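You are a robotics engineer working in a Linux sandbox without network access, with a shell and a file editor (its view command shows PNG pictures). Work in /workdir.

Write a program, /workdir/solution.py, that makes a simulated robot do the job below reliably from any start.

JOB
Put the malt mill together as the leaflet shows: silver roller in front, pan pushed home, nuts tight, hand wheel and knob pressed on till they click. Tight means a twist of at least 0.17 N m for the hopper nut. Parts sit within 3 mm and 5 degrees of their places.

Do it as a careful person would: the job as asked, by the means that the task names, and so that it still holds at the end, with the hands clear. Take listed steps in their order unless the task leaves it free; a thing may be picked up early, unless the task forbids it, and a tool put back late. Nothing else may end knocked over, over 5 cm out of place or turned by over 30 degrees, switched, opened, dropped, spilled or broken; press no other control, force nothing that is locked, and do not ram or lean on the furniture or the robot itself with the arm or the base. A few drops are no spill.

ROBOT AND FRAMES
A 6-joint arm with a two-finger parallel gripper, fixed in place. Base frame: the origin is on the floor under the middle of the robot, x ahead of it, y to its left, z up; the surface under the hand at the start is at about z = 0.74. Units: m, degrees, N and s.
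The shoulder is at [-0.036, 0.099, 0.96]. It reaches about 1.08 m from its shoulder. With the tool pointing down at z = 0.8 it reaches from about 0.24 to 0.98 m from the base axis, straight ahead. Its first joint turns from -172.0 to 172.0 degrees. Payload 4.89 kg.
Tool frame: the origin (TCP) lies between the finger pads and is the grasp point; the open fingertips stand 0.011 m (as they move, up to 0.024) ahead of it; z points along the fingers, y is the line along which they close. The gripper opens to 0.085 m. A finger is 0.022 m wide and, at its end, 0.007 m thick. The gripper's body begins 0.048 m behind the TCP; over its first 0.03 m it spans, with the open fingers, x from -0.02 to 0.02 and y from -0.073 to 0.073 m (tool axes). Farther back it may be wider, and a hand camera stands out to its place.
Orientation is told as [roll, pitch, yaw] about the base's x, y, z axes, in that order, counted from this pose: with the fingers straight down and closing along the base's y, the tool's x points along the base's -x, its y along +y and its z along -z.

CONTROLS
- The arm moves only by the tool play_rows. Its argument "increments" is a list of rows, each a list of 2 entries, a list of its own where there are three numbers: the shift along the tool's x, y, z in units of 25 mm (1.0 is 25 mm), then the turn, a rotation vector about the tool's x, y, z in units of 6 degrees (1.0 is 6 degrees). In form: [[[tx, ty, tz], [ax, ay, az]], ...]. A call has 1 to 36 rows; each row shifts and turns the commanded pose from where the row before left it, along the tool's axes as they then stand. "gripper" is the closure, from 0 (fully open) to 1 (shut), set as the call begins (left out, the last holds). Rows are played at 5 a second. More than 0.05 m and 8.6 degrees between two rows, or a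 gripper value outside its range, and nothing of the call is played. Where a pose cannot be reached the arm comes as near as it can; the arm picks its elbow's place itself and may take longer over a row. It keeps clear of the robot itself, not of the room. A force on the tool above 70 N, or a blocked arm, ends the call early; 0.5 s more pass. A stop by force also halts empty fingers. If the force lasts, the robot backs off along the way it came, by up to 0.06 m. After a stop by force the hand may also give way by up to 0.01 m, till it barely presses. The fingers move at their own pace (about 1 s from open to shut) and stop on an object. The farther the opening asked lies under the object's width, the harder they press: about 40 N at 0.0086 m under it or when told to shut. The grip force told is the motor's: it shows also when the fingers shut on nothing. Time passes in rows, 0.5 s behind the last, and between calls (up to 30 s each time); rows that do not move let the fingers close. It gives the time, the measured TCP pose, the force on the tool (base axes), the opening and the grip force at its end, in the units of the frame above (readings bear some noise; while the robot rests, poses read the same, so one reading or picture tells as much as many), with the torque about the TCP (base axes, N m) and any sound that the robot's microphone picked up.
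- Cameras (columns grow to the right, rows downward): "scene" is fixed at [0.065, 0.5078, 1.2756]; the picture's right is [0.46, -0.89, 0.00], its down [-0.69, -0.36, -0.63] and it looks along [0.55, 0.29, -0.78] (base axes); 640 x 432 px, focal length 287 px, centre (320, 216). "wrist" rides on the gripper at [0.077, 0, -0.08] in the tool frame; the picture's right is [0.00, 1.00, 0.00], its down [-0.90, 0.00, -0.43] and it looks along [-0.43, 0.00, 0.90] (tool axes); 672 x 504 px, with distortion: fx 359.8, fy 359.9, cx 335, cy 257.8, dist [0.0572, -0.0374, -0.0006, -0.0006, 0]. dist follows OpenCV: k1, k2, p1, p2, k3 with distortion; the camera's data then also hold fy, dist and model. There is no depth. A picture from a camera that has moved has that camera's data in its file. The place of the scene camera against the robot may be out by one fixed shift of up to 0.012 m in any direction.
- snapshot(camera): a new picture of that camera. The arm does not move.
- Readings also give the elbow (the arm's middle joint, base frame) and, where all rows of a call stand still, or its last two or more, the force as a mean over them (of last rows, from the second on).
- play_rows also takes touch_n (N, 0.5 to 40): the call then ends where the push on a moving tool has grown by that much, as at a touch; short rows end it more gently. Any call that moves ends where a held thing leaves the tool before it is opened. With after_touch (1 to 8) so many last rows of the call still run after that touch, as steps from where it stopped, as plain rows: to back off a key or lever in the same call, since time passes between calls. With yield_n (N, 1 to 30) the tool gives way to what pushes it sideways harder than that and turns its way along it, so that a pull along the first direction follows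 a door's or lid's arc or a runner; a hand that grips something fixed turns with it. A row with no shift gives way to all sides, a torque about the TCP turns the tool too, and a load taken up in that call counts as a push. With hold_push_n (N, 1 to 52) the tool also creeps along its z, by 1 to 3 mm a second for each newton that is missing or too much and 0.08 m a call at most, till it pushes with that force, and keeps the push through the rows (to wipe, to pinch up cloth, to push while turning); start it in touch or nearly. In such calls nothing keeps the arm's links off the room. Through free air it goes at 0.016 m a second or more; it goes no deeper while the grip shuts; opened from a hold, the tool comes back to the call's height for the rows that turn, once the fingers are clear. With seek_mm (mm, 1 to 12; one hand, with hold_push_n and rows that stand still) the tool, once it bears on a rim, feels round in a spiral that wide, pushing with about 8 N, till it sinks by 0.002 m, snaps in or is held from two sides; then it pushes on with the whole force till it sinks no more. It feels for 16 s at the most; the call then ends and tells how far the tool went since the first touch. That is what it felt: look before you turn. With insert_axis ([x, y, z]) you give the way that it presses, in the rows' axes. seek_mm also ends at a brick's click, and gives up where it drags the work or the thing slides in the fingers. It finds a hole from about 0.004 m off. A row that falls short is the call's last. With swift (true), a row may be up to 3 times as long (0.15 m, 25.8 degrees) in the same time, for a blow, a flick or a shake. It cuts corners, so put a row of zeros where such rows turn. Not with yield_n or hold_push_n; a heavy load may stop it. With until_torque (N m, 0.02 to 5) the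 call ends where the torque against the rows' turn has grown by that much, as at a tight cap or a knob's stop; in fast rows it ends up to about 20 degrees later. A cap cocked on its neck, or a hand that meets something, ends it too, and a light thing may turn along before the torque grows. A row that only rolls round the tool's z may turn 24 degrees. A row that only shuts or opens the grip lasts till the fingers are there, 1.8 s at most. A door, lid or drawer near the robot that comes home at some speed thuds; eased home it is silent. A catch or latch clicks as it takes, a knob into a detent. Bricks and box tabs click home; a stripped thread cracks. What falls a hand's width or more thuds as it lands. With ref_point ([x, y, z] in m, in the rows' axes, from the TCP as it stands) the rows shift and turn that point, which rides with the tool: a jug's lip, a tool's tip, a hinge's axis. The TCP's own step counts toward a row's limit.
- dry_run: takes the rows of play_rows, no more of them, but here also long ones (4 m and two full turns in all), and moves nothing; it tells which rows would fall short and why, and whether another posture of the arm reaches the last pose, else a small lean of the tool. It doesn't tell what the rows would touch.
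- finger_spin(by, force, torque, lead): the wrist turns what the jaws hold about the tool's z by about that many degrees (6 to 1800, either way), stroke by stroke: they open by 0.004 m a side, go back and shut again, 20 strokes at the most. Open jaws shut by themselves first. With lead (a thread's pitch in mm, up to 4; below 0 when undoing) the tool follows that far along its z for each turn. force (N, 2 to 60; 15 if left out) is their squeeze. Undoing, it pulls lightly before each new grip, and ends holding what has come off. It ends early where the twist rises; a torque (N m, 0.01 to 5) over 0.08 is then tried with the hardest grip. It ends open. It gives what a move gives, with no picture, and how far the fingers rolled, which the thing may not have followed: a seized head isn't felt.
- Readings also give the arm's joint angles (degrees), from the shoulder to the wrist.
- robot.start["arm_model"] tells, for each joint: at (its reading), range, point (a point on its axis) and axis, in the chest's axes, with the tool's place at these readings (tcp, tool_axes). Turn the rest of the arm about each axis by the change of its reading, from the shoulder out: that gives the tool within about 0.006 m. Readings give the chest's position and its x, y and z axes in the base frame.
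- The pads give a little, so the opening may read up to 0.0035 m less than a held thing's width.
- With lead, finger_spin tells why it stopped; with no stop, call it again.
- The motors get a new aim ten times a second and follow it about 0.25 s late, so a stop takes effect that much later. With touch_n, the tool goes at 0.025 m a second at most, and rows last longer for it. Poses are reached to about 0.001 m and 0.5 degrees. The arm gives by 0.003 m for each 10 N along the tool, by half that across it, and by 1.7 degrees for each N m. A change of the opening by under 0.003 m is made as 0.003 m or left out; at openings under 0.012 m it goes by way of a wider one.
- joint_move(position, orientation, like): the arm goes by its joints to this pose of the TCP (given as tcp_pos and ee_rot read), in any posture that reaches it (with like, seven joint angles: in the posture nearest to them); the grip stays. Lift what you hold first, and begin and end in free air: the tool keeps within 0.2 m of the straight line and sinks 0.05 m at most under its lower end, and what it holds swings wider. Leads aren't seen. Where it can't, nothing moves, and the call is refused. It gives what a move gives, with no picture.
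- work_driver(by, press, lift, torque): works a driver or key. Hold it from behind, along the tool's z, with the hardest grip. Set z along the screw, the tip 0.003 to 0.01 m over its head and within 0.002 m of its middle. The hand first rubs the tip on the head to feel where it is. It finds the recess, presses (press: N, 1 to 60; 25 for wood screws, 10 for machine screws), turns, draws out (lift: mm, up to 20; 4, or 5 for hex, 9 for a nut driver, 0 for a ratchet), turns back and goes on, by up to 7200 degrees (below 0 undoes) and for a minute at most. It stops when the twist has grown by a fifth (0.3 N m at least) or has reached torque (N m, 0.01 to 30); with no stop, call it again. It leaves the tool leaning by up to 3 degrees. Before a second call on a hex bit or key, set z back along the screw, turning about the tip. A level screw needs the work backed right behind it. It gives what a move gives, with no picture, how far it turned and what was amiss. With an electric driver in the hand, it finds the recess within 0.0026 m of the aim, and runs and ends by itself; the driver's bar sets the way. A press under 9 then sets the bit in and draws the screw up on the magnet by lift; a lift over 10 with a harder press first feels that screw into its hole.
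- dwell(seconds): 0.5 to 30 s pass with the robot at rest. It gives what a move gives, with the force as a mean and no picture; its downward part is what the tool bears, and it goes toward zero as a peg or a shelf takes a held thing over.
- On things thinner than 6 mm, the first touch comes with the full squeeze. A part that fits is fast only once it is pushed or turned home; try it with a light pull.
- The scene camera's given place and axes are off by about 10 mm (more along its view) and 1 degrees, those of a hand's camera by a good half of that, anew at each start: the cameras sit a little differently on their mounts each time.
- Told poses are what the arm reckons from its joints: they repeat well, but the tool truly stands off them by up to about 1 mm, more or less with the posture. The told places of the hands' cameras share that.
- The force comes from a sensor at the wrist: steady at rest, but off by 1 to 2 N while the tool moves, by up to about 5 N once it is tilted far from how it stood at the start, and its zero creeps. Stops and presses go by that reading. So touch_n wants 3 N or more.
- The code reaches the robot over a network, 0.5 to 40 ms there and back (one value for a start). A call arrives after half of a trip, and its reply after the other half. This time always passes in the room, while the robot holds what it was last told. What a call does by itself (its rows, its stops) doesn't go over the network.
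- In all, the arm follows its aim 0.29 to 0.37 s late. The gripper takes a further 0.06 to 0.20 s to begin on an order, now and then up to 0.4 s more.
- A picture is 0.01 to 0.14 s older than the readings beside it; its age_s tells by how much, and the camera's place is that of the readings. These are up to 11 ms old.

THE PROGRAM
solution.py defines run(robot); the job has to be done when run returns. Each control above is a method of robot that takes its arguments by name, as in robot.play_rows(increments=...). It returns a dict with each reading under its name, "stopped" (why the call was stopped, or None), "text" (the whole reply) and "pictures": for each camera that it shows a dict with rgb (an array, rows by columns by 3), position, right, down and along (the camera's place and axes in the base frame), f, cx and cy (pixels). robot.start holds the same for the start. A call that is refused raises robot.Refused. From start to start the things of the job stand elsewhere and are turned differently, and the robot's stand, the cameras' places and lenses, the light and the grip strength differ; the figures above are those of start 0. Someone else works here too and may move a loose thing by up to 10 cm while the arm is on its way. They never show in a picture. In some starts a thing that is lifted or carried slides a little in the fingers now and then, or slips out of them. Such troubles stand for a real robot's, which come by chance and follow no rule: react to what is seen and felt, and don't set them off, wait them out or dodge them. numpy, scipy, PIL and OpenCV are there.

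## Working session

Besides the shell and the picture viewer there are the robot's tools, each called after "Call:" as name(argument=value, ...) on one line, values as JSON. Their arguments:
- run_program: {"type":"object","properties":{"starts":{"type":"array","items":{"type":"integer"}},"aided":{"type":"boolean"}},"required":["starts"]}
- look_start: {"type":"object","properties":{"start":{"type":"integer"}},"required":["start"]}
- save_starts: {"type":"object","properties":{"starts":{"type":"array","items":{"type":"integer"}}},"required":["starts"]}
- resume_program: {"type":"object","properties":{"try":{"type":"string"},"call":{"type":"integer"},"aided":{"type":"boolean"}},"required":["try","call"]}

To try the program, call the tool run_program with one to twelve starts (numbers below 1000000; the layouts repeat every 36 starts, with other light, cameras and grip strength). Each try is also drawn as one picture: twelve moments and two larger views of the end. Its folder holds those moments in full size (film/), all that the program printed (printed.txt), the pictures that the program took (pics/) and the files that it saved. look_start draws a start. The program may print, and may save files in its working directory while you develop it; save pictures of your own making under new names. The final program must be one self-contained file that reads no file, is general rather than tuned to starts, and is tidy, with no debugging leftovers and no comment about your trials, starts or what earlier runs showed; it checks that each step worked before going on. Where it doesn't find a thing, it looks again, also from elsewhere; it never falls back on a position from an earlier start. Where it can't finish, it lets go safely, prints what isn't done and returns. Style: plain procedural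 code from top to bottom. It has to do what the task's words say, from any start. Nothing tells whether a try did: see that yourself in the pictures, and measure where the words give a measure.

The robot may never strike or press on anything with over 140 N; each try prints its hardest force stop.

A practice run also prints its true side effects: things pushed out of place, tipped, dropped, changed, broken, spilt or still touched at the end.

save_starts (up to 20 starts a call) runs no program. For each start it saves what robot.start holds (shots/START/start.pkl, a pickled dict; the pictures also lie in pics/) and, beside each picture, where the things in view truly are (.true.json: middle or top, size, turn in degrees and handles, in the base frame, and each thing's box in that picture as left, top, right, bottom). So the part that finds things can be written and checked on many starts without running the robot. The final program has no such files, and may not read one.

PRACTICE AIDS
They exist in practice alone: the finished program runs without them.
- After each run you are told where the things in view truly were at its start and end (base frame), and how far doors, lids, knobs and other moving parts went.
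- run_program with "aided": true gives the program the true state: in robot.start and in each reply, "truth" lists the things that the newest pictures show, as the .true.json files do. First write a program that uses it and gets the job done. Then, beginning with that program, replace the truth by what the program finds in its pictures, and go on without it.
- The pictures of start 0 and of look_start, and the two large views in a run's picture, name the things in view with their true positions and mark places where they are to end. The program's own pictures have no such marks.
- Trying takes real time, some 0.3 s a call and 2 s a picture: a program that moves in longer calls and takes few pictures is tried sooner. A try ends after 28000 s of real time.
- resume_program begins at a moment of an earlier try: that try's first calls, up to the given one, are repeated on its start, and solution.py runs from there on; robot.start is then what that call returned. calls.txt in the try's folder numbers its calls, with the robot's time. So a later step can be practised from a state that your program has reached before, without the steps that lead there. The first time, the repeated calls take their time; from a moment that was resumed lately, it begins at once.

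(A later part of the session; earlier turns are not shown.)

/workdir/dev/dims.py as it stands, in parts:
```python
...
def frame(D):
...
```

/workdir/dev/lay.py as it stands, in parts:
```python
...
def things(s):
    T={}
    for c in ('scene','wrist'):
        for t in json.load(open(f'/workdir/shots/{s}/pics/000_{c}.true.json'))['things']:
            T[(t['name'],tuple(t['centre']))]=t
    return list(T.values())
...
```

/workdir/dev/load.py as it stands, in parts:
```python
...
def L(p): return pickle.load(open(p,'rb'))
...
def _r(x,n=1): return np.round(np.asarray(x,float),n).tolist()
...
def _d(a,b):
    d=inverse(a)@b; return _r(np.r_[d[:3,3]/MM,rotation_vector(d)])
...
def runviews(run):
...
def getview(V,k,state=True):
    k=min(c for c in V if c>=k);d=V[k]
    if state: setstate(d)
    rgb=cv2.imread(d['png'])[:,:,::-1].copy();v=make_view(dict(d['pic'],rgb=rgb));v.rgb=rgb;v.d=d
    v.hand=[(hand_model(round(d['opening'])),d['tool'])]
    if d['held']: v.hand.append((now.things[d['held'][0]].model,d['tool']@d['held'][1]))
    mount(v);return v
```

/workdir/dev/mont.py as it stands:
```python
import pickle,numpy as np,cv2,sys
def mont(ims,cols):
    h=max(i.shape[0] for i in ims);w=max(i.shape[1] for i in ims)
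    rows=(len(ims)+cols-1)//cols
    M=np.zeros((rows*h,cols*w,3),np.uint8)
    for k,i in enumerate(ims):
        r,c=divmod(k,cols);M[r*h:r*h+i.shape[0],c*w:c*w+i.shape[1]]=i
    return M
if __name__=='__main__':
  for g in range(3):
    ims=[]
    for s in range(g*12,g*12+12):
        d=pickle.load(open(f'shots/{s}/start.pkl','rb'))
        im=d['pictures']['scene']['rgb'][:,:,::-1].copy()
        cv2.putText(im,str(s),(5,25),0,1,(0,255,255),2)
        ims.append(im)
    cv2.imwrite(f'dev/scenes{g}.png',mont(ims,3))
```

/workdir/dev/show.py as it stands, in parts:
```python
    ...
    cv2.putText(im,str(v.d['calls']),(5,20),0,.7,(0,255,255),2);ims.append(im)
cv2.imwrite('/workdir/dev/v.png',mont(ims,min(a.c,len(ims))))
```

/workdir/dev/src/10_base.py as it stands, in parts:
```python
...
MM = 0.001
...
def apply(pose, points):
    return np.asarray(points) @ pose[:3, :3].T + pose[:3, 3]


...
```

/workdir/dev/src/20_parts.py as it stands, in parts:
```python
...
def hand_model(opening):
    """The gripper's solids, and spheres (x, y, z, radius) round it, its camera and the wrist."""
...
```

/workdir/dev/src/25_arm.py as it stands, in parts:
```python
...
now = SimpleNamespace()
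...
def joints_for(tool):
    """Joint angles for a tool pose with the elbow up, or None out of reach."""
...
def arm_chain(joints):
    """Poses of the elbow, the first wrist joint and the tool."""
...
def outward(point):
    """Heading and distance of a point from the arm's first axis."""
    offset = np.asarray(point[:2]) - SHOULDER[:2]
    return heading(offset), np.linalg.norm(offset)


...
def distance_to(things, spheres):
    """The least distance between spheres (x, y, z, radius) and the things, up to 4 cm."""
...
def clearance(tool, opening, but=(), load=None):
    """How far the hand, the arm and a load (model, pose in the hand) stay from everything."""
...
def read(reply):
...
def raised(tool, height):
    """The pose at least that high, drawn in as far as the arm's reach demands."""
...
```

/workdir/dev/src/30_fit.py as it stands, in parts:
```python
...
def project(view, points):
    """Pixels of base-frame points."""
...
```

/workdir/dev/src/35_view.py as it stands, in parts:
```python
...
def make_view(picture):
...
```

Call:
run_program(starts=[19,12,30])

```text
start 19: the program ran to its end; ended at 376 s after 186 calls; force stops 0; side effects: mm nut1 is still touched; picture: runs/028_start19/film.png
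truly, at the start (base frame, m): mill frame middle [0.529, 0.596, 0.808], turned 158.0 degrees; grist pan middle [0.275, 0.598, 0.761], turned -41.0 degrees; drive roller middle [0.71, 0.454, 0.762], turned -157.0 degrees; idle roller middle [0.776, 0.508, 0.762], turned -157.0 degrees; bearing keeper middle [0.531, 0.406, 0.755], turned 57.0 degrees; bearing keeper middle [0.515, 0.327, 0.755], turned 101.0 degrees; malt hopper middle [0.578, 0.854, 0.777], turned -121.0 degrees; finger guard middle [0.276, 0.944, 0.751], turned 150.0 degrees; hopper lid middle [0.175, 0.785, 0.753], turned -78.0 degrees; hopper nut middle [0.348, 0.571, 0.752], turned -162.0 degrees; hopper nut middle [0.437, 0.484, 0.752], turned 1.0 degrees; hand wheel middle [0.655, 0.292, 0.76], turned -131.0 degrees; roller knob middle [0.408, 0.8, 0.753], turned -55.0 degrees
truly, at the end (base frame, m): mill frame middle [0.508, 0.577, 0.808], turned -38.0 degrees; grist pan middle [0.498, 0.565, 0.773], turned -38.0 degrees; malt hopper middle [0.508, 0.578, 0.898], turned -38.0 degrees; finger guard middle [0.276, 0.944, 0.751], turned 150.0 degrees; hopper lid middle [0.175, 0.785, 0.753], turned -78.0 degrees; hopper nut middle [0.348, 0.571, 0.752], turned -162.0 degrees; hopper nut middle [0.437, 0.484, 0.777], turned 1.0 degrees; hand wheel middle [0.655, 0.292, 0.76], turned -131.0 degrees; roller knob middle [0.408, 0.8, 0.753], turned -55.0 degrees; roller rest middle [0.743, 0.481, 0.745], turned -67.0 degrees; mill leaflet middle [0.851, 0.675, 0.873], turned -44.0 degrees
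Trying again: no clear way for the arm.
Stopped: no clear way for the arm.
Not fitted: nut, nut, guard, lid, knob, hand wheel.
The hand stays where it is: no clear way for the arm.

start 12: the program ran to its end; ended at 1011 s after 542 calls; force stops 0; side effects: none; picture: runs/028_start12/film.png
truly, at the start (base frame, m): mill frame middle [0.487, 0.627, 0.808], turned 126.0 degrees; grist pan middle [0.229, 0.644, 0.761], turned 91.0 degrees; drive roller middle [0.611, 0.448, 0.762], turned -142.0 degrees; idle roller middle [0.661, 0.517, 0.762], turned -142.0 degrees; bearing keeper middle [0.442, 0.421, 0.755], turned -165.0 degrees; bearing keeper middle [0.536, 0.383, 0.755], turned 40.0 degrees; malt hopper middle [0.378, 0.854, 0.777], turned 134.0 degrees; finger guard middle [0.103, 0.689, 0.751], turned 117.0 degrees; hopper lid middle [0.082, 0.861, 0.753], turned 48.0 degrees; hopper nut middle [0.372, 0.567, 0.752], turned 177.0 degrees; hopper nut middle [0.324, 0.491, 0.752], turned -122.0 degrees; hand wheel middle [0.601, 0.252, 0.76], turned -176.0 degrees; roller knob middle [0.217, 0.976, 0.753], turned 3.0 degrees
truly, at the end (base frame, m): mill frame middle [0.468, 0.647, 0.808], turned -32.0 degrees; grist pan middle [0.46, 0.634, 0.773], turned -31.0 degrees; drive roller middle [0.468, 0.627, 0.825], turned 59.0 degrees; idle roller middle [0.468, 0.667, 0.825], turned -122.0 degrees; bearing keeper middle [0.414, 0.681, 0.846], turned 148.0 degrees; bearing keeper middle [0.522, 0.613, 0.846], turned 149.0 degrees; malt hopper middle [0.468, 0.647, 0.898], turned 148.0 degrees; hopper lid middle [0.468, 0.647, 0.942], turned -31.0 degrees; hopper nut middle [0.523, 0.613, 0.877], turned -130.0 degrees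; hopper nut middle [0.414, 0.681, 0.877], turned 131.0 degrees; hand wheel middle [0.548, 0.579, 0.825], turned 59.0 degrees; roller knob middle [0.394, 0.712, 0.825], turned 58.0 degrees
The mill is assembled.

start 30: the program ran to its end; ended at 1007 s after 553 calls; force stops 0; side effects: none; picture: runs/028_start30/film.png
truly, at the start (base frame, m): mill frame middle [0.405, -0.606, 0.808], turned -156.0 degrees; grist pan middle [0.416, -0.362, 0.761], turned -135.0 degrees; drive roller middle [0.208, -0.818, 0.762], turned 147.0 degrees; idle roller middle [0.29, -0.843, 0.762], turned 147.0 degrees; bearing keeper middle [0.101, -0.648, 0.755], turned 34.0 degrees; bearing keeper middle [0.26, -0.694, 0.755], turned -128.0 degrees; malt hopper middle [0.678, -0.636, 0.777], turned 99.0 degrees; finger guard middle [0.538, -0.455, 0.751], turned -164.0 degrees; hopper lid middle [0.592, -0.212, 0.753], turned 95.0 degrees; hopper nut middle [0.281, -0.418, 0.752], turned 62.0 degrees; hopper nut middle [0.227, -0.465, 0.752], turned -73.0 degrees; hand wheel middle [0.035, -0.731, 0.76], turned 38.0 degrees; roller knob middle [0.676, -0.28, 0.753], turned 12.0 degrees
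truly, at the end (base frame, m): mill frame middle [0.405, -0.606, 0.808], turned -156.0 degrees; grist pan middle [0.399, -0.592, 0.773], turned -156.0 degrees; drive roller middle [0.388, -0.596, 0.825], turned -66.0 degrees; bearing keeper middle [0.348, -0.632, 0.846], turned -155.0 degrees; malt hopper middle [0.406, -0.605, 0.898], turned 24.0 degrees; hopper lid middle [0.405, -0.605, 0.942], turned 24.0 degrees; hopper nut middle [0.347, -0.632, 0.877], turned 5.0 degrees; hand wheel middle [0.081, -0.684, 0.76], turned 131.0 degrees
Trying again: the arm was stopped on its way: stopped in row 5: the held thing left the tool; the commanded pose is now the measured one.
Trying again: the fingers missed the hand wheel.
Trying again: the fingers missed the hand wheel.
Stopped: the frame was not found again.
Not fitted: hand wheel.
```

```bash
cd /workdir; for r in runs/028*; do echo $r; grep -E 'TROUBLE|way|seated|twists|plan|END|heard' $r/log.txt | sed 's/, / /g' | cut -c1-150; done
```

```text
runs/028_start12
 103.2 plan pan 1.54
 142.0 way [-0.3 13.6 -0.5]
 147.6 way [0.2 0.6 -0.5]
 151.0 seated pan [-0.8 -0.1 -1.1 0.0 0.1 0.1] 0.79
 151.0 plan black roller 0.23
 185.2 way [0.1 0.2 -0.1]
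 188.8 seated black roller [-0.4 -0.1 -0.2 0.0 -0.2 0.3] 0.71
 188.8 plan silver roller 2.18
 222.2 way [-0.0 0.5 -0.1]
 225.9 seated silver roller [0.3 -0.3 0.9 0.0 0.0 -0.0] 0.99
 225.9 plan keeper 0.84
 257.8 way [0.2 -0.2 0.0]
 262.0 seated keeper [0.4 0.1 1.2 -0.1 -0.2 -0.1] 0.90
 262.0 plan keeper 0.86
 292.3 way [0.4 0.4 0.5]
 295.9 seated keeper [-0.2 -0.5 0.8 0.0 0.0 0.1] 0.87
 295.9 plan hopper None
 295.9 > plan_shift hopper #144 cpu 24
 329.5 plan hopper 0.0
 353.6 way [0.3 -0.2 0.4]
 357.1 seated hopper [0.4 0.3 -0.1 0.2 0.0 0.1] 0.92
 357.1 plan nut 0.13
 383.8 way [-0.3 0.2 -6.4]
 579.0 twists [0.0 0.0 0.18 0.13 0.18 0.21 0.21 0.28 0.29 0.21 0.23 0.25 0.27 0.24 0.24 0.33 0.37]
 583.9 seated nut [-0.3 -0.1 0.4 0.0 -0.0 0.0] 0.81
 583.9 plan nut None
 583.9 > plan_shift nut #313 cpu 27
 622.3 plan nut 0.2
 649.5 way [0.4 0.3 -6.3]
 843.1 twists [0.0 0.0 0.13 0.17 0.17 0.18 0.22 0.25 0.31 0.33 0.36]
 848.6 seated nut [-0.4 -0.1 0.7 -0.0 -0.1 0.0] 0.74
 848.6 plan guard 0.17
 885.3 way [0.9 -0.4 0.4]
 889.1 seated guard [0.6 -0.7 -0.5 0.0 -0.1 0.2] 0.82
 889.1 plan lid 0.13
 914.5 way [-0.6 0.5 1.0]
 917.7 seated lid [0.5 0.3 -0.7 -0.1 -0.1 0.3] 0.84
 917.7 plan knob 2.9
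 960.3 #516 16 {'touch_n': 10.0} F [-9.7 3.4 -2.5] w 28.1  {'heard': 'snap'}
 960.3 way [0.7 -0.2 0.9]
 963.5 seated knob [0.3 0.1 2.0 0.0 -0.1 -0.0] 0.77
 963.5 plan hand wheel 2.3
 999.9 #536 25 {'touch_n': 10.0} F [1.5 -0.3 0.4] w 22.0 stopped in row 25: force on the tool chan {'heard': 'snap'}
1001.4 way [-0.9 -0.0 0.1]
1004.5 seated hand wheel [-0.2 0.3 0.7 -0.1 -0.3 0.1] 0.81
1010.9 END cpu 33 #542 mount [-5.4 7.2 -5.2 0.2 -0.3 0.1] 1.0021 0.7400
runs/028_start19
  98.7 plan pan 0.23
 131.4 way [0.5 8.5 -1.8]
 136.3 way [0.6 0.0 -1.9]
 139.3 seated pan [-0.5 0.0 0.5 0.8 0.2 -0.0] 0.72
 139.3 plan black roller 0.28
 180.1 way [1.0 -0.5 0.2]
 183.9 seated black roller [0.9 0.1 -0.4 -0.0 -0.4 0.0] 0.84
 183.9 plan silver roller 2.2
 218.3 way [-0.3 0.0 -0.3]
 222.1 seated silver roller [-0.4 -0.3 1.0 0.0 0.1 -0.0] 1.00
 222.1 plan keeper 0.75
 254.6 way [-0.3 -0.4 -0.0]
 258.3 seated keeper [-0.1 0.2 0.8 0.1 0.0 0.1] 0.94
 258.3 plan keeper 0.82
 285.9 way [-0.1 0.3 0.3]
 290.2 seated keeper [-0.4 -0.5 0.6 0.0 -0.0 -0.2] 0.92
 290.2 plan hopper None
 290.2 > plan_shift hopper #141 cpu 25
 332.3 plan hopper 0.13
 360.4 way [0.2 -0.7 0.2]
 363.6 seated hopper [0.6 -0.9 -0.1 -0.1 0.1 -0.1] 0.89
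 363.6 plan nut 0.47
 375.9 TROUBLE no clear way for the arm
 375.9 END cpu 28 #186 mount [1.8 2.8 12.8 -0.0 0.0 0.3] 1.0009 0.7389
runs/028_start30
  49.8 plan pan 0.23
  95.3 way [0.5 12.7 -0.0]
 100.9 way [-0.0 0.2 0.1]
 103.9 seated pan [0.2 -0.0 0.9 0.4 -0.1 -0.0] 0.74
 103.9 plan black roller 0.15
 137.8 way [0.4 -0.5 0.2]
 141.0 seated black roller [0.4 0.0 0.1 -0.0 -0.3 0.2] 0.86
 141.0 plan silver roller 2.09
 179.8 way [-0.3 0.2 -0.0]
 183.5 seated silver roller [-0.2 0.2 0.6 0.0 0.0 -0.0] 1.00
 183.5 plan keeper 0.78
 216.3 way [-1.0 0.6 -0.4]
 219.7 seated keeper [0.8 -0.3 1.0 0.1 0.0 -0.0] 0.94
 219.7 plan keeper 0.79
 247.3 way [0.5 -0.3 -0.2]
 250.9 seated keeper [-0.4 0.3 0.8 -0.0 -0.0 0.2] 0.95
 250.9 plan hopper 0.07
 264.9 TROUBLE the arm was stopped on its way: stopped in row 5: the held thing left the tool; the commanded pose is now the measured one
 280.8 plan hopper 0.06
 306.4 way [0.1 -0.7 -0.5]
 310.8 seated hopper [-0.5 -0.1 0.4 0.1 -0.0 -0.2] 0.91
 310.8 plan nut 0.14
 336.3 way [0.1 -0.3 -11.2]
 344.4 way [0.8 -0.3 -6.9]
 539.2 twists [0.0 0.0 0.16 0.14 0.17 0.22 0.23 0.25 0.26 0.29 0.31 0.36]
 543.8 seated nut [-0.5 0.1 0.6 -0.0 -0.1 -0.0] 0.81
 543.8 plan nut 0.18
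 573.0 way [-0.3 -0.2 -6.6]
 776.0 twists [0.0 0.0 0.16 0.17 0.18 0.22 0.25 0.23 0.23 0.2 0.21 0.22 0.25 0.19 0.26 0.26 0.35 0.32]
 781.3 seated nut [-0.6 0.0 0.6 0.1 -0.1 0.0] 0.82
 781.3 plan guard 0.35
 820.7 way [-0.0 -0.2 0.4]
 824.0 seated guard [0.1 0.0 -0.2 -0.3 0.4 0.1] 0.83
 824.0 plan lid 0.17
 857.7 way [0.2 -0.3 0.2]
 861.0 seated lid [-0.3 0.3 -0.7 0.1 0.0 -0.1] 0.88
 861.0 plan knob 2.47
 894.7 #484 26 {'touch_n': 10.0} F [-1.4 -0.2 0.0] w 27.6 stopped in row 26: force on the tool chan {'heard': 'snap'}
 896.4 way [1.1 -0.3 -0.7]
 899.9 seated knob [0.5 0.7 1.3 -0.1 -0.1 0.0] 0.76
 899.9 plan hand wheel None
 899.9 > plan_shift hand wheel #488 cpu 30
 945.6 plan hand wheel 2.31
 958.7 TROUBLE the fingers missed the hand wheel
 974.8 plan hand wheel 2.31
 985.2 TROUBLE the fingers missed the hand wheel
1007.0 END cpu 36 #553 mount [0.1 -0.4 -0.9 -0.1 0.5 0.4] 1.0004 0.7400
```

```bash
cd /workdir && sed -n '/mount_part nut/,$p' runs/028_start19/log.txt | sed 's/, / /g' | cut -c1-170; echo; sed -n '/mount_part hand wheel/,$p' runs/028_start30/log.txt | sed 's/, / /g' | cut -c1-170 | grep -v '^ *[0-9.]*        [a-z]* [a-z ]*[0-9]'
```

```text
 363.6 > mount_part nut #178 cpu 28
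 363.6 plan nut 0.47
 363.6 > take nut #178 cpu 28
 368.4 #180 look
 368.4    fit nut [0.1 -0.2 0.1 0.0 -0.0 -0.2] 0.85
 372.6 #182 10 {'touch_n': 8.0} F [0.4 -0.2 0.3] w 43.2  
 372.6 #183 look
 372.6    fit nut [-0.0 -0.1 0.2 -0.0 -0.0 -0.0] 0.81
 375.9 #186 look
 375.9    in hand [-0.3 0.3 0.5 -0.0 -0.0 -0.0] 0.88 [-0.2 0.2 0.4 -0.3 -0.6 -0.0] 0.90
 375.9 > line_up #186 cpu 28
 375.9 TROUBLE no clear way for the arm
 375.9 > clear_hand #186 cpu 28
 375.9 > set_down #186 cpu 28
 375.9 > withdraw #186 cpu 28
 375.9 > clear_hand #186 cpu 28
 375.9 > set_down #186 cpu 28
 375.9 END cpu 28 #186 mount [1.8 2.8 12.8 -0.0 0.0 0.3] 1.0009 0.7389

 899.9 > mount_part hand wheel #488 cpu 30
 899.9 plan hand wheel None
 899.9 > plan_shift hand wheel #488 cpu 30
 899.9 > take hand wheel #488 cpu 31
 908.2 #490 look
 908.2    fit hand wheel [-0.1 0.0 0.0 0.0 0.0 -0.9] 0.82
 914.9 #494 11 {'touch_n': 8.0} F [-0.3 -0.2 0.0] w 40.5  
 914.9 #495 look
 914.9    fit hand wheel [0.3 -0.2 0.3 -0.0 0.0 0.6] 0.89
 918.2 #498 look
 918.2    in hand [-0.0 0.2 0.3 -0.0 0.0 0.0] 0.84 [0.0 0.1 0.3 -0.1 0.2 0.6] 0.88
 918.2 > set_down #498 cpu 31
 929.0 #500 26 {'touch_n': 6.0} F [0.0 0.2 0.2] w 21.6 stopped in row 24: force on the tool chan 
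 930.3 #501 6 {'touch_n': 6.0} F [0.0 -0.2 0.1] w 21.6 stopped in row 4: force on the tool chang 
 930.3 > release #501 cpu 31
 933.4 > search hand wheel #503 cpu 31
 940.2 #506 look
 943.0 #508 look
 945.6 #510 look
 945.6       odd hand wheel [0.86 0.26]
 945.6    fit hand wheel [0.0 0.0 -0.1 0.0 0.0 -0.0] 0.88
 945.6 plan hand wheel 2.31
 945.6 > take hand wheel #510 cpu 33
 948.3 #511 14 {'gripper': 0.53} F [-0.1 0.1 -0.8] w 39.9  {'out of reach approached as far as the arm can': "row 1 (row 1: the arm would meet the robot's body; short by 
 948.3 #512 look
 948.3    fit hand wheel [-0.1 0.1 -0.1 0.0 -0.0 -0.2] 0.86
 949.3 #513 5 {} F [0.3 0.1 -0.5] w 39.6  {'out of reach approached as far as the arm can': "row 1 (row 1: the arm would meet the robot's body; short by 0.007 m and 0.0 d
 951.3 #514 7 {} F [-1.4 -1.8 0.2] w 39.6  {'out of reach approached as far as the arm can': 'row 6 (row 6: joint 3 at its end (1 is at the shoulder); short by 0.004 m an
 952.2 #515 6 {} F [-1.5 -2.1 0.5] w 39.6  {'out of reach approached as far as the arm can': 'row 1 (row 1: joint 3 at its end (1 is at the shoulder); short by 0.029 m an
 953.1 #516 6 {} F [-1.5 -1.9 0.3] w 39.6  {'out of reach approached as far as the arm can': 'row 1 (row 1: joint 3 at its end (1 is at the shoulder); short by 0.03 m and
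 955.9 #517 10 {'touch_n': 8.0} F [-0.9 -2.5 0.3] w 39.6  
 955.9 #518 look
 955.9    fit hand wheel [0.3 -0.2 -0.0 0.0 0.0 0.1] 0.89
 958.7 TROUBLE the fingers missed the hand wheel
 958.7 > clear_hand #520 cpu 33
 961.2 #521 7 {'touch_n': 12.0} F [-1.5 -2.0 0.0] w 39.6  {'out of reach approached as far as the arm can': 'row 5 (row 5: joint 3 at its end (1 is at the shoulder); shor
 961.2 > find_mill #521 cpu 33
 967.1 #522 36 {} F [1.8 0.5 -0.6] w 39.6  {'out of reach approached as far as the arm can': "row 23 (row 23: the arm would meet the robot's body; short by 0.011 m and 6.
 970.4 #525 look
 970.4    fit frame [0.0 -0.6 0.2 0.0 -0.0 0.3] 0.83
 970.4 > search hand wheel #525 cpu 33
 972.8 #526 14 {} F [1.2 0.9 -0.4] w 85.2  {'out of reach approached as far as the arm can': "row 8 (row 8: the arm would meet the robot's body; short by 0.016 m and 5.0 
 972.8 #527 look
 973.8 #528 10 {} F [1.3 0.8 -0.5] w 85.2  {'out of reach approached as far as the arm can': "row 1 (row 1: the arm would meet the robot's body; short by 0.011 m and 6.0 
 973.8 #529 look
 974.8 #530 9 {} F [1.4 0.8 -0.3] w 85.2  {'out of reach approached as far as the arm can': "row 1 (row 1: the arm would meet the robot's body; short by 0.012 m and 7.0 d
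 974.8 #531 look
 974.8       odd hand wheel [0.76 0.07]
 974.8    fit hand wheel [0.4 -0.3 -0.2 0.0 0.0 -0.3] 0.87
 974.8 > mount_part hand wheel #531 cpu 34
 974.8 plan hand wheel 2.31
 974.8 > take hand wheel #531 cpu 34
 977.5 #532 14 {'gripper': 0.53} F [1.3 0.5 -0.2] w 40.5  {'out of reach approached as far as the arm can': "row 1 (row 1: the arm would meet the robot's body; short by 0
 977.5 #533 look
 977.5    fit hand wheel [-0.2 -0.3 -0.0 0.0 -0.0 0.0] 0.87
 978.5 #534 4 {} F [1.3 0.4 -0.3] w 40.5  {'out of reach approached as far as the arm can': "row 1 (row 1: the arm would meet the robot's body; short by 0.01 m and 0.0 de
 979.4 #535 10 {} F [1.3 0.6 -0.1] w 40.5  {'out of reach approached as far as the arm can': "row 1 (row 1: the arm would meet the robot's body; short by 0.02 m and 7.0 d
 980.3 #536 10 {} F [1.2 0.4 -0.4] w 40.5  {'out of reach approached as far as the arm can': "row 1 (row 1: the arm would meet the robot's body; short by 0.02 m and 7.0 d
 981.2 #537 10 {} F [1.3 0.5 -0.3] w 40.5  {'out of reach approached as far as the arm can': "row 1 (row 1: the arm would meet the robot's body; short by 0.02 m and 7.0 d
 982.1 #538 10 {'touch_n': 8.0} F [1.2 0.6 -0.3] w 40.5  {'out of reach approached as far as the arm can': "row 1 (row 1: the arm would meet the robot's body; short by 0.
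 982.1 #539 look
 982.1    fit hand wheel [-0.1 0.1 -0.0 0.0 -0.0 0.1] 0.89
 985.2 TROUBLE the fingers missed the hand wheel
 985.2 > clear_hand #541 cpu 35
 986.1 #542 8 {'touch_n': 12.0} F [1.1 0.7 -0.8] w 40.5  {'out of reach approached as far as the arm can': "row 1 (row 1: the arm would meet the robot's body; short by 0.
 986.1 > find_mill #542 cpu 35
 995.5 #545 look
 995.5    fit frame [0.0 0.0 0.0 0.0 0.0 0.0] 0.00
 998.1 #547 look
1000.9 #549 look
1003.5 #551 look
1003.5 > withdraw #551 cpu 36
1007.0 END cpu 36 #553 mount [0.1 -0.4 -0.9 -0.1 0.5 0.4] 1.0004 0.7400
```

```bash
cd /workdir && grep -h 'out of reach' runs/02[5-8]*/log.txt | cut -c1-420 | head -8; grep -c 'out of reach' runs/02[5-8]*/log.txt; cat > dev/t9.py <<'E'
exec(open('/workdir/dev/load.py').read())
V=runviews('028_start30')
for k in (503,506,508,510,512,518,525,527,545,547):
    v=getview(V,k)
    print(v.d['calls'],'aim',_r(now.aim[:3,3],3),_r(now.aim[:3,2],2),'J',None if joints_for(now.aim) is None else _r(joints_for(now.aim),0),'miss',_d(now.aim,now.tool))
print(_r(now.frame.pose[:3,3],3))
V=runviews('028_start19')
v=getview(V,186)
print(_d(now.frame.pose,now.tool), _r(joints_for(now.aim)))
load=(now.held.model,now.in_hand)
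for z in range(0,260,20):
    p=raised(now.aim,now.aim[2,3]+z*MM)
    hand=hand_model(25).spheres; sp=np.c_[apply(p,hand[:,:3]),hand[:,3]]
    print(z,_r(clearance(p,25,load=load)/MM),[(x.name,round(distance_to([x],sp)*1e3,1)) for x in now.things if distance_to([x],sp)<0.02])
E
python3 dev/t9.py
```

```text
 267.8 #131 7 {'touch_n': 12.0} F [0.3, -0.1, -0.5] w 44.4  {'out of reach, approached as far as the arm can': 'row 6 (row 6: joint 3 at its end (1 is at the shoulder); short by 0.011 m and 0.0 degrees)'}
 948.3 #511 14 {'gripper': 0.53} F [-0.1, 0.1, -0.8] w 39.9  {'out of reach, approached as far as the arm can': "row 1 (row 1: the arm would meet the robot's body; short by 0.03 m and 7.0 degrees)"}
 949.3 #513 5 {} F [0.3, 0.1, -0.5] w 39.6  {'out of reach, approached as far as the arm can': "row 1 (row 1: the arm would meet the robot's body; short by 0.007 m and 0.0 degrees)"}
 951.3 #514 7 {} F [-1.4, -1.8, 0.2] w 39.6  {'out of reach, approached as far as the arm can': 'row 6 (row 6: joint 3 at its end (1 is at the shoulder); short by 0.004 m and 1.0 degrees)'}
 952.2 #515 6 {} F [-1.5, -2.1, 0.5] w 39.6  {'out of reach, approached as far as the arm can': 'row 1 (row 1: joint 3 at its end (1 is at the shoulder); short by 0.029 m and 2.0 degrees)'}
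 953.1 #516 6 {} F [-1.5, -1.9, 0.3] w 39.6  {'out of reach, approached as far as the arm can': 'row 1 (row 1: joint 3 at its end (1 is at the shoulder); short by 0.03 m and 2.0 degrees)'}
 961.2 #521 7 {'touch_n': 12.0} F [-1.5, -2.0, 0.0] w 39.6  {'out of reach, approached as far as the arm can': 'row 5 (row 5: joint 3 at its end (1 is at the shoulder); short by 0.008 m and 0.0 degrees)'}
 967.1 #522 36 {} F [1.8, 0.5, -0.6] w 39.6  {'out of reach, approached as far as the arm can': "row 23 (row 23: the arm would meet the robot's body; short by 0.011 m and 6.0 degrees)"}
runs/025_start15/log.txt:0
runs/026_start17/log.txt:0
runs/027_start17/log.txt:0
runs/028_start12/log.txt:0
runs/028_start19/log.txt:0
runs/028_start30/log.txt:18
506 aim [0.154, -0.606, 1.005] [-0.08, -0.08, -0.99] J [-92.0, 15.0, 94.0, 115.0, 94.0, 41.0] miss [0.1, -1.9, 0.4, -0.0, -0.3, -0.9]
506 aim [0.154, -0.606, 1.005] [-0.08, -0.08, -0.99] J [-92.0, 15.0, 94.0, 115.0, 94.0, 41.0] miss [0.1, -1.9, 0.4, -0.0, -0.3, -0.9]
508 aim [0.081, -0.638, 1.023] [-0.0, 0.13, -0.99] J [-100.0, 24.0, 77.0, 93.0, 91.0, -11.0] miss [0.6, -0.6, 0.3, 0.2, -0.1, -0.7]
510 aim [0.005, -0.611, 1.005] [0.08, -0.08, -0.99] J [-110.0, 15.0, 94.0, 112.0, 84.0, -67.0] miss [0.5, -1.7, -0.0, 0.1, -0.1, -0.8]
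512 aim [0.121, -0.73, 0.826] [-0.46, 0.53, -0.71] J [-87.0, 69.0, 28.0, 59.0, 116.0, -29.0] miss [243.9, -11.8, -9.4, 2.3, -51.5, -6.5]
518 aim [0.085, -0.682, 0.814] [-0.55, 0.8, 0.24] J None miss [154.9, 10.0, -40.7, 3.6, -69.6, -8.0]
525 aim [0.362, -0.531, 0.966] [0.12, -0.22, -0.97] J [-74.0, 13.0, 107.0, 134.0, 87.0, -14.0] miss [178.2, -97.8, 60.0, -17.3, -10.1, 1.0]
527 aim [0.153, -0.607, 1.005] [-0.08, -0.08, -0.99] J [-92.0, 16.0, 94.0, 115.0, 94.0, 41.0] miss [33.6, -125.2, 159.9, -22.7, 8.3, -26.7]
545 aim [0.362, -0.531, 0.966] [0.12, -0.22, -0.97] J [-74.0, 13.0, 107.0, 134.0, 87.0, -14.0] miss [269.6, -20.5, -160.7, -9.2, 58.4, -63.5]
547 aim [0.432, -0.503, 1.005] [-0.03, -0.11, -0.99] J [-64.0, 17.0, 92.0, 114.0, 94.0, 41.0] miss [211.4, -266.4, -117.2, 38.4, 36.4, -68.8]Traceback (most recent call last):
  File "/workdir/dev/t9.py", line 6, in <module>
    print(_r(now.frame.pose[:3,3],3))
             ~~~~~~~~~~~~~~^^^^^^
TypeError: 'NoneType' object is not subscriptable
```

```bash
cd /workdir && cat > dev/t9.py <<'E'
exec(open('/workdir/dev/load.py').read())
V=runviews('028_start30')
for k in (506,508,510,512,518,525,527,529,531,533,545,547):
    v=getview(V,k)
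    J=joints_for(now.tool)
    print(v.d['calls'],'tool',_r(now.tool[:3,3],3),_r(now.tool[:3,2],2),'J',None if J is None else (_r(J,0),[_r(p[:3,3],2) for p in arm_chain(J)[:2]]))
for s in (0,30,31,5,11,17):
    d=L('/workdir/shots/%d/start.pkl'%s)
    print(s,_r(d['pictures']['scene']['position'],3),d['tcp_pos'],d['joint angles'],d['elbow'])
print([ (a['range']) for a in d['arm_model']['joints']] if 'joints' in d['arm_model'] else d['arm_model'])
V=runviews('028_start19')
v=getview(V,186)
print(_d(now.frame.pose,now.tool), _r(joints_for(now.aim)))
load=(now.held.model,now.in_hand)
for z in range(0,260,20):
    p=raised(now.aim,now.aim[2,3]+z*MM)
    hand=hand_model(25).spheres; sp=np.c_[apply(p,hand[:,:3]),hand[:,3]]
    print(z,_r(clearance(p,25,load=load)/MM),[(x.name,_r(distance_to([x],sp)*1e3)) for x in now.things if distance_to([x],sp)<0.02])
E
python3 dev/t9.py
```

```text
506 tool [0.152, -0.605, 1.004] [-0.08, -0.09, -0.99] J ([-92.0, 15.0, 95.0, 115.0, 94.0, 40.0], [[0.06, -0.11, 1.37], [0.04, -0.48, 1.24]])
508 tool [0.08, -0.637, 1.023] [-0.01, 0.13, -0.99] J ([-100.0, 24.0, 77.0, 94.0, 92.0, -12.0], [[0.03, -0.17, 1.35], [-0.03, -0.55, 1.28]])
510 tool [0.004, -0.612, 1.005] [0.08, -0.08, -0.99] J ([-110.0, 15.0, 94.0, 112.0, 84.0, -68.0], [[0.02, -0.11, 1.37], [-0.11, -0.45, 1.24]])
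512 tool [0.004, -0.612, 1.005] [0.08, -0.08, -0.99] J ([-110.0, 15.0, 94.0, 112.0, 84.0, -68.0], [[0.02, -0.11, 1.37], [-0.11, -0.45, 1.24]])
518 tool [0.151, -0.729, 0.953] [-0.38, 0.42, -0.83] J ([-87.0, 57.0, 31.0, 61.0, 111.0, -33.0], [[0.08, -0.36, 1.19], [0.1, -0.75, 1.2]])
525 tool [0.199, -0.443, 0.863] [0.46, -0.21, -0.87] J ([-106.0, 6.0, 139.0, 149.0, 60.0, -45.0], [[0.05, -0.04, 1.38], [-0.01, -0.26, 1.06]])
527 tool [0.072, -0.51, 0.842] [0.33, -0.14, -0.93] J ([-114.0, 15.0, 125.0, 140.0, 69.0, -9.0], [[0.01, -0.1, 1.37], [-0.09, -0.33, 1.07]])
529 tool [0.072, -0.51, 0.842] [0.33, -0.14, -0.93] J ([-114.0, 15.0, 125.0, 140.0, 69.0, -9.0], [[0.01, -0.1, 1.37], [-0.09, -0.33, 1.07]])
531 tool [0.072, -0.51, 0.842] [0.33, -0.14, -0.93] J ([-114.0, 15.0, 125.0, 140.0, 69.0, -9.0], [[0.01, -0.1, 1.37], [-0.09, -0.33, 1.07]])
533 tool [0.072, -0.51, 0.842] [0.33, -0.14, -0.93] J ([-114.0, 15.0, 125.0, 140.0, 69.0, -10.0], [[0.01, -0.1, 1.37], [-0.09, -0.33, 1.07]])
545 tool [0.195, -0.279, 1.054] [-0.6, 0.33, -0.73] J ([-69.0, -4.0, 108.0, 69.0, 116.0, -66.0], [[0.05, 0.03, 1.38], [0.19, -0.33, 1.29]])
547 tool [0.234, -0.218, 1.097] [-0.73, 0.21, -0.65] J ([-55.0, -6.0, 104.0, 57.0, 118.0, -10.0], [[0.04, 0.03, 1.38], [0.26, -0.28, 1.32]])
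0 [0.065, 0.508, 1.276] [0.3643, 0.4812, 1.079] [44.1, 8.9, 0.0, 89.7, 98.7, 90.0, 44.0] [0.1022, 0.0511, 1.3802]
30 [0.062, -0.647, 1.433] [0.5638, -0.1764, 1.1211] [-33.9, 3.4, 0.0, 89.7, 93.1, 90.0, -33.9] [0.085, -0.0079, 1.3839]
31 [0.217, 0.64, 1.432] [0.0354, 0.4674, 1.0929] [76.4, -5.5, 0.0, 102.5, 97.0, 90.0, 76.4] [0.0439, -0.0379, 1.383]
5 [0.054, 0.643, 1.431] [-0.1031, 0.4268, 1.0234] [93.8, -5.0, 0.0, 112.5, 107.5, 89.9, 93.8] [0.0548, -0.0369, 1.3831]
11 [0.397, 0.644, 1.43] [0.0808, 0.5163, 1.0404] [72.6, 2.7, 0.0, 102.4, 105.2, 90.0, 72.6] [0.0588, 0.021, 1.385]
17 [0.4, 0.648, 1.43] [0.2126, 0.6023, 1.0239] [63.3, 17.5, 0.0, 87.2, 104.7, 90.0, 63.3] [0.1111, 0.117, 1.3649]
{'at': [63.33, 17.48, 0.0, 87.23, 104.71, 90.01, 63.35], 'range': [[-170.0, 170.0], [-95.0, 112.0], [0.0, 0.0], [2.0, 164.0], [-66.0, 273.0], [-170.0, 170.0], [-175.0, 175.0]], 'point': [[0.06, 0.0, 0.0], [-0.0633, 0.0619, 0.0], [-0.0633, 0.0619, 0.0], [0.111, 0.1172, 0.4054], [0.2812, 0.456, 0.3058], [0.1677, 0.513, 0.3058], [0.2126, 0.6024, 0.2058]], 'axis': [[0.0, 0.0, 1.0], [-0.8936, 0.4488, 0.0], [0.0, 0.0, 0.0], [-0.8936, 0.4488, 0.0], [0.8936, -0.4488, 0.0], [-0.4488, -0.8936, 0.0], [0.0001, -0.0001, -1.0]], 'slides': [False, False, False, False, False, False, False], 'tcp': [0.2126, 0.6024, 0.0638], 'tool_axes': [[-1.0, 0.0002, -0.0001], [0.0002, 1.0, -0.0001], [0.0001, -0.0001, -1.0]]}
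[1.6, -116.7, 57.7, 165.7, -70.0, 0.2] [39.6, 32.1, 103.7, 135.8, 90.0, -56.3]
0 -10.1 [('frame', 19.1), ('pan', 12.7), ('hopper', -10.1), ('nut', 10.0)]
20 -4.7 [('pan', 16.3), ('hopper', -4.7)]
40 9.1 [('hopper', 9.1)]
60 9.1 [('hopper', 9.1)]
80 11.2 [('hopper', 11.2)]
100 18.0 [('hopper', 18.0)]
120 22.9 []
140 27.3 []
160 35.9 []
180 40.0 []
200 40.0 []
220 40.0 []
240 40.0 []
```

View /workdir/runs/028_start30/film.png

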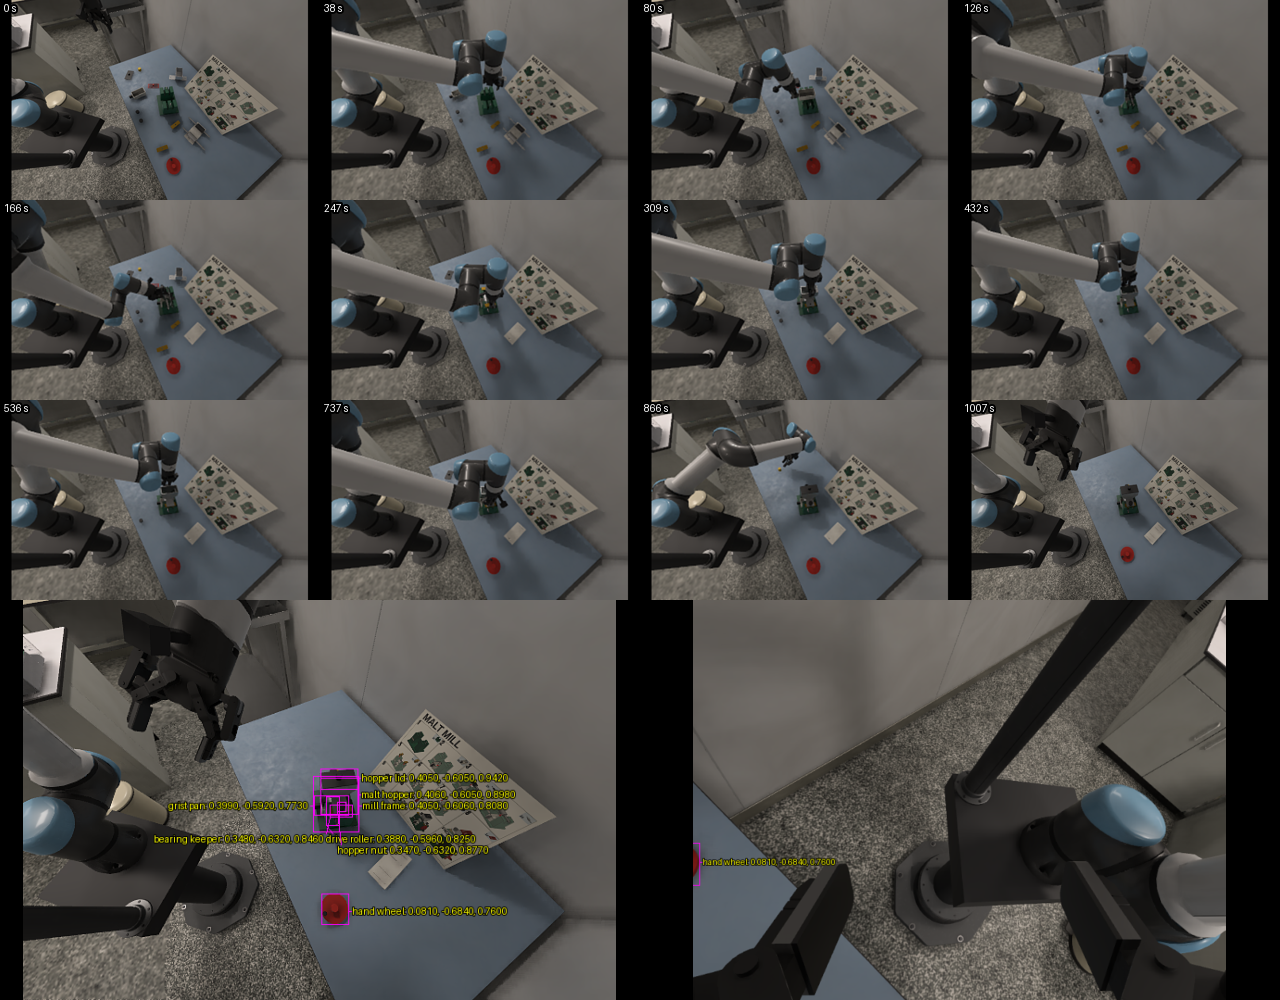

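```bash
cd /workdir && cat > dev/t9.py <<'E'
exec(open('/workdir/dev/load.py').read())
from lay import things
ims=[]
for s in range(36):
    T=things(s); T=T if isinstance(T,list) else list(T.values())
    az=[outward(np.array(t['centre']))[0] for t in T if t['name'] in _NAMES]
    d=L('/workdir/shots/%d/start.pkl'%s)
    print(s,_r([min(az),max(az)],0),_r(d['pictures']['scene']['position'],2),end=' | ' if s%2==0 else '\n')
    if min(az)<-40 and len(ims)<4:
        v=make_view(d['pictures']['scene']); im=cv2.convertScaleAbs(d['pictures']['scene']['rgb'][:,:,::-1],alpha=1.5)
        for x in np.arange(-0.3,0.31,0.1):
            for y in np.arange(-0.4,0.21,0.1):
                u,w=project(v,np.array([[x,y,0.797]]))[0]; cv2.circle(im,(int(u),int(w)),2,(255,0,255) if abs(x)>0.01 else (0,255,0),-1)
                if abs(x)<0.01: cv2.putText(im,'%.1f'%y,(int(u)+3,int(w)),0,.4,(0,255,0),1)
        cv2.putText(im,str(s),(5,20),0,.7,(0,255,255),2); ims.append(im)
cv2.imwrite('dev/v.png',mont(ims,2))
E
python3 dev/t9.py
```

```text
0 [28.0, 92.0] [0.06, 0.51, 1.28] | 1 [20.0, 87.0] [0.4, 0.51, 1.43]
2 [31.0, 91.0] [0.22, 0.5, 1.43] | 3 [31.0, 87.0] [0.06, 0.64, 1.27]
4 [27.0, 90.0] [0.06, 0.66, 1.27] | 5 [33.0, 92.0] [0.05, 0.64, 1.43]
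6 [28.0, 99.0] [0.22, 0.5, 1.43] | 7 [19.0, 88.0] [0.22, 0.5, 1.43]
8 [17.0, 85.0] [0.39, 0.64, 1.43] | 9 [24.0, 100.0] [0.22, 0.65, 1.27]
10 [19.0, 83.0] [0.05, 0.64, 1.43] | 11 [22.0, 93.0] [0.4, 0.64, 1.43]
12 [25.0, 89.0] [0.39, 0.5, 1.43] | 13 [28.0, 89.0] [0.39, 0.65, 1.43]
14 [23.0, 94.0] [0.05, 0.51, 1.43] | 15 [30.0, 98.0] [0.23, 0.65, 1.43]
16 [29.0, 89.0] [0.4, 0.64, 1.43] | 17 [26.0, 91.0] [0.4, 0.65, 1.43]
18 [17.0, 77.0] [0.23, 0.49, 1.43] | 19 [26.0, 82.0] [0.05, -0.48, 1.44]
20 [19.0, 92.0] [0.06, 0.51, 1.27] | 21 [26.0, 88.0] [0.4, 0.65, 1.43]
22 [19.0, 79.0] [0.39, 0.65, 1.43] | 23 [20.0, 91.0] [0.23, -0.48, 1.44]
24 [22.0, 84.0] [0.22, 0.64, 1.43] | 25 [16.0, 78.0] [0.4, 0.64, 1.43]
26 [20.0, 88.0] [0.06, 0.65, 1.43] | 27 [25.0, 97.0] [0.39, 0.65, 1.43]
28 [31.0, 97.0] [0.39, 0.64, 1.43] | 29 [6.0, 90.0] [0.41, 0.5, 1.43]
30 [-92.0, -22.0] [0.06, -0.65, 1.43] | 31 [25.0, 82.0] [0.22, 0.64, 1.43]
32 [19.0, 79.0] [0.23, 0.49, 1.43] | 33 [14.0, 86.0] [0.23, 0.5, 1.43]
34 [26.0, 83.0] [0.06, -0.48, 1.44] | 35 [29.0, 90.0] [0.4, 0.64, 1.43]
```

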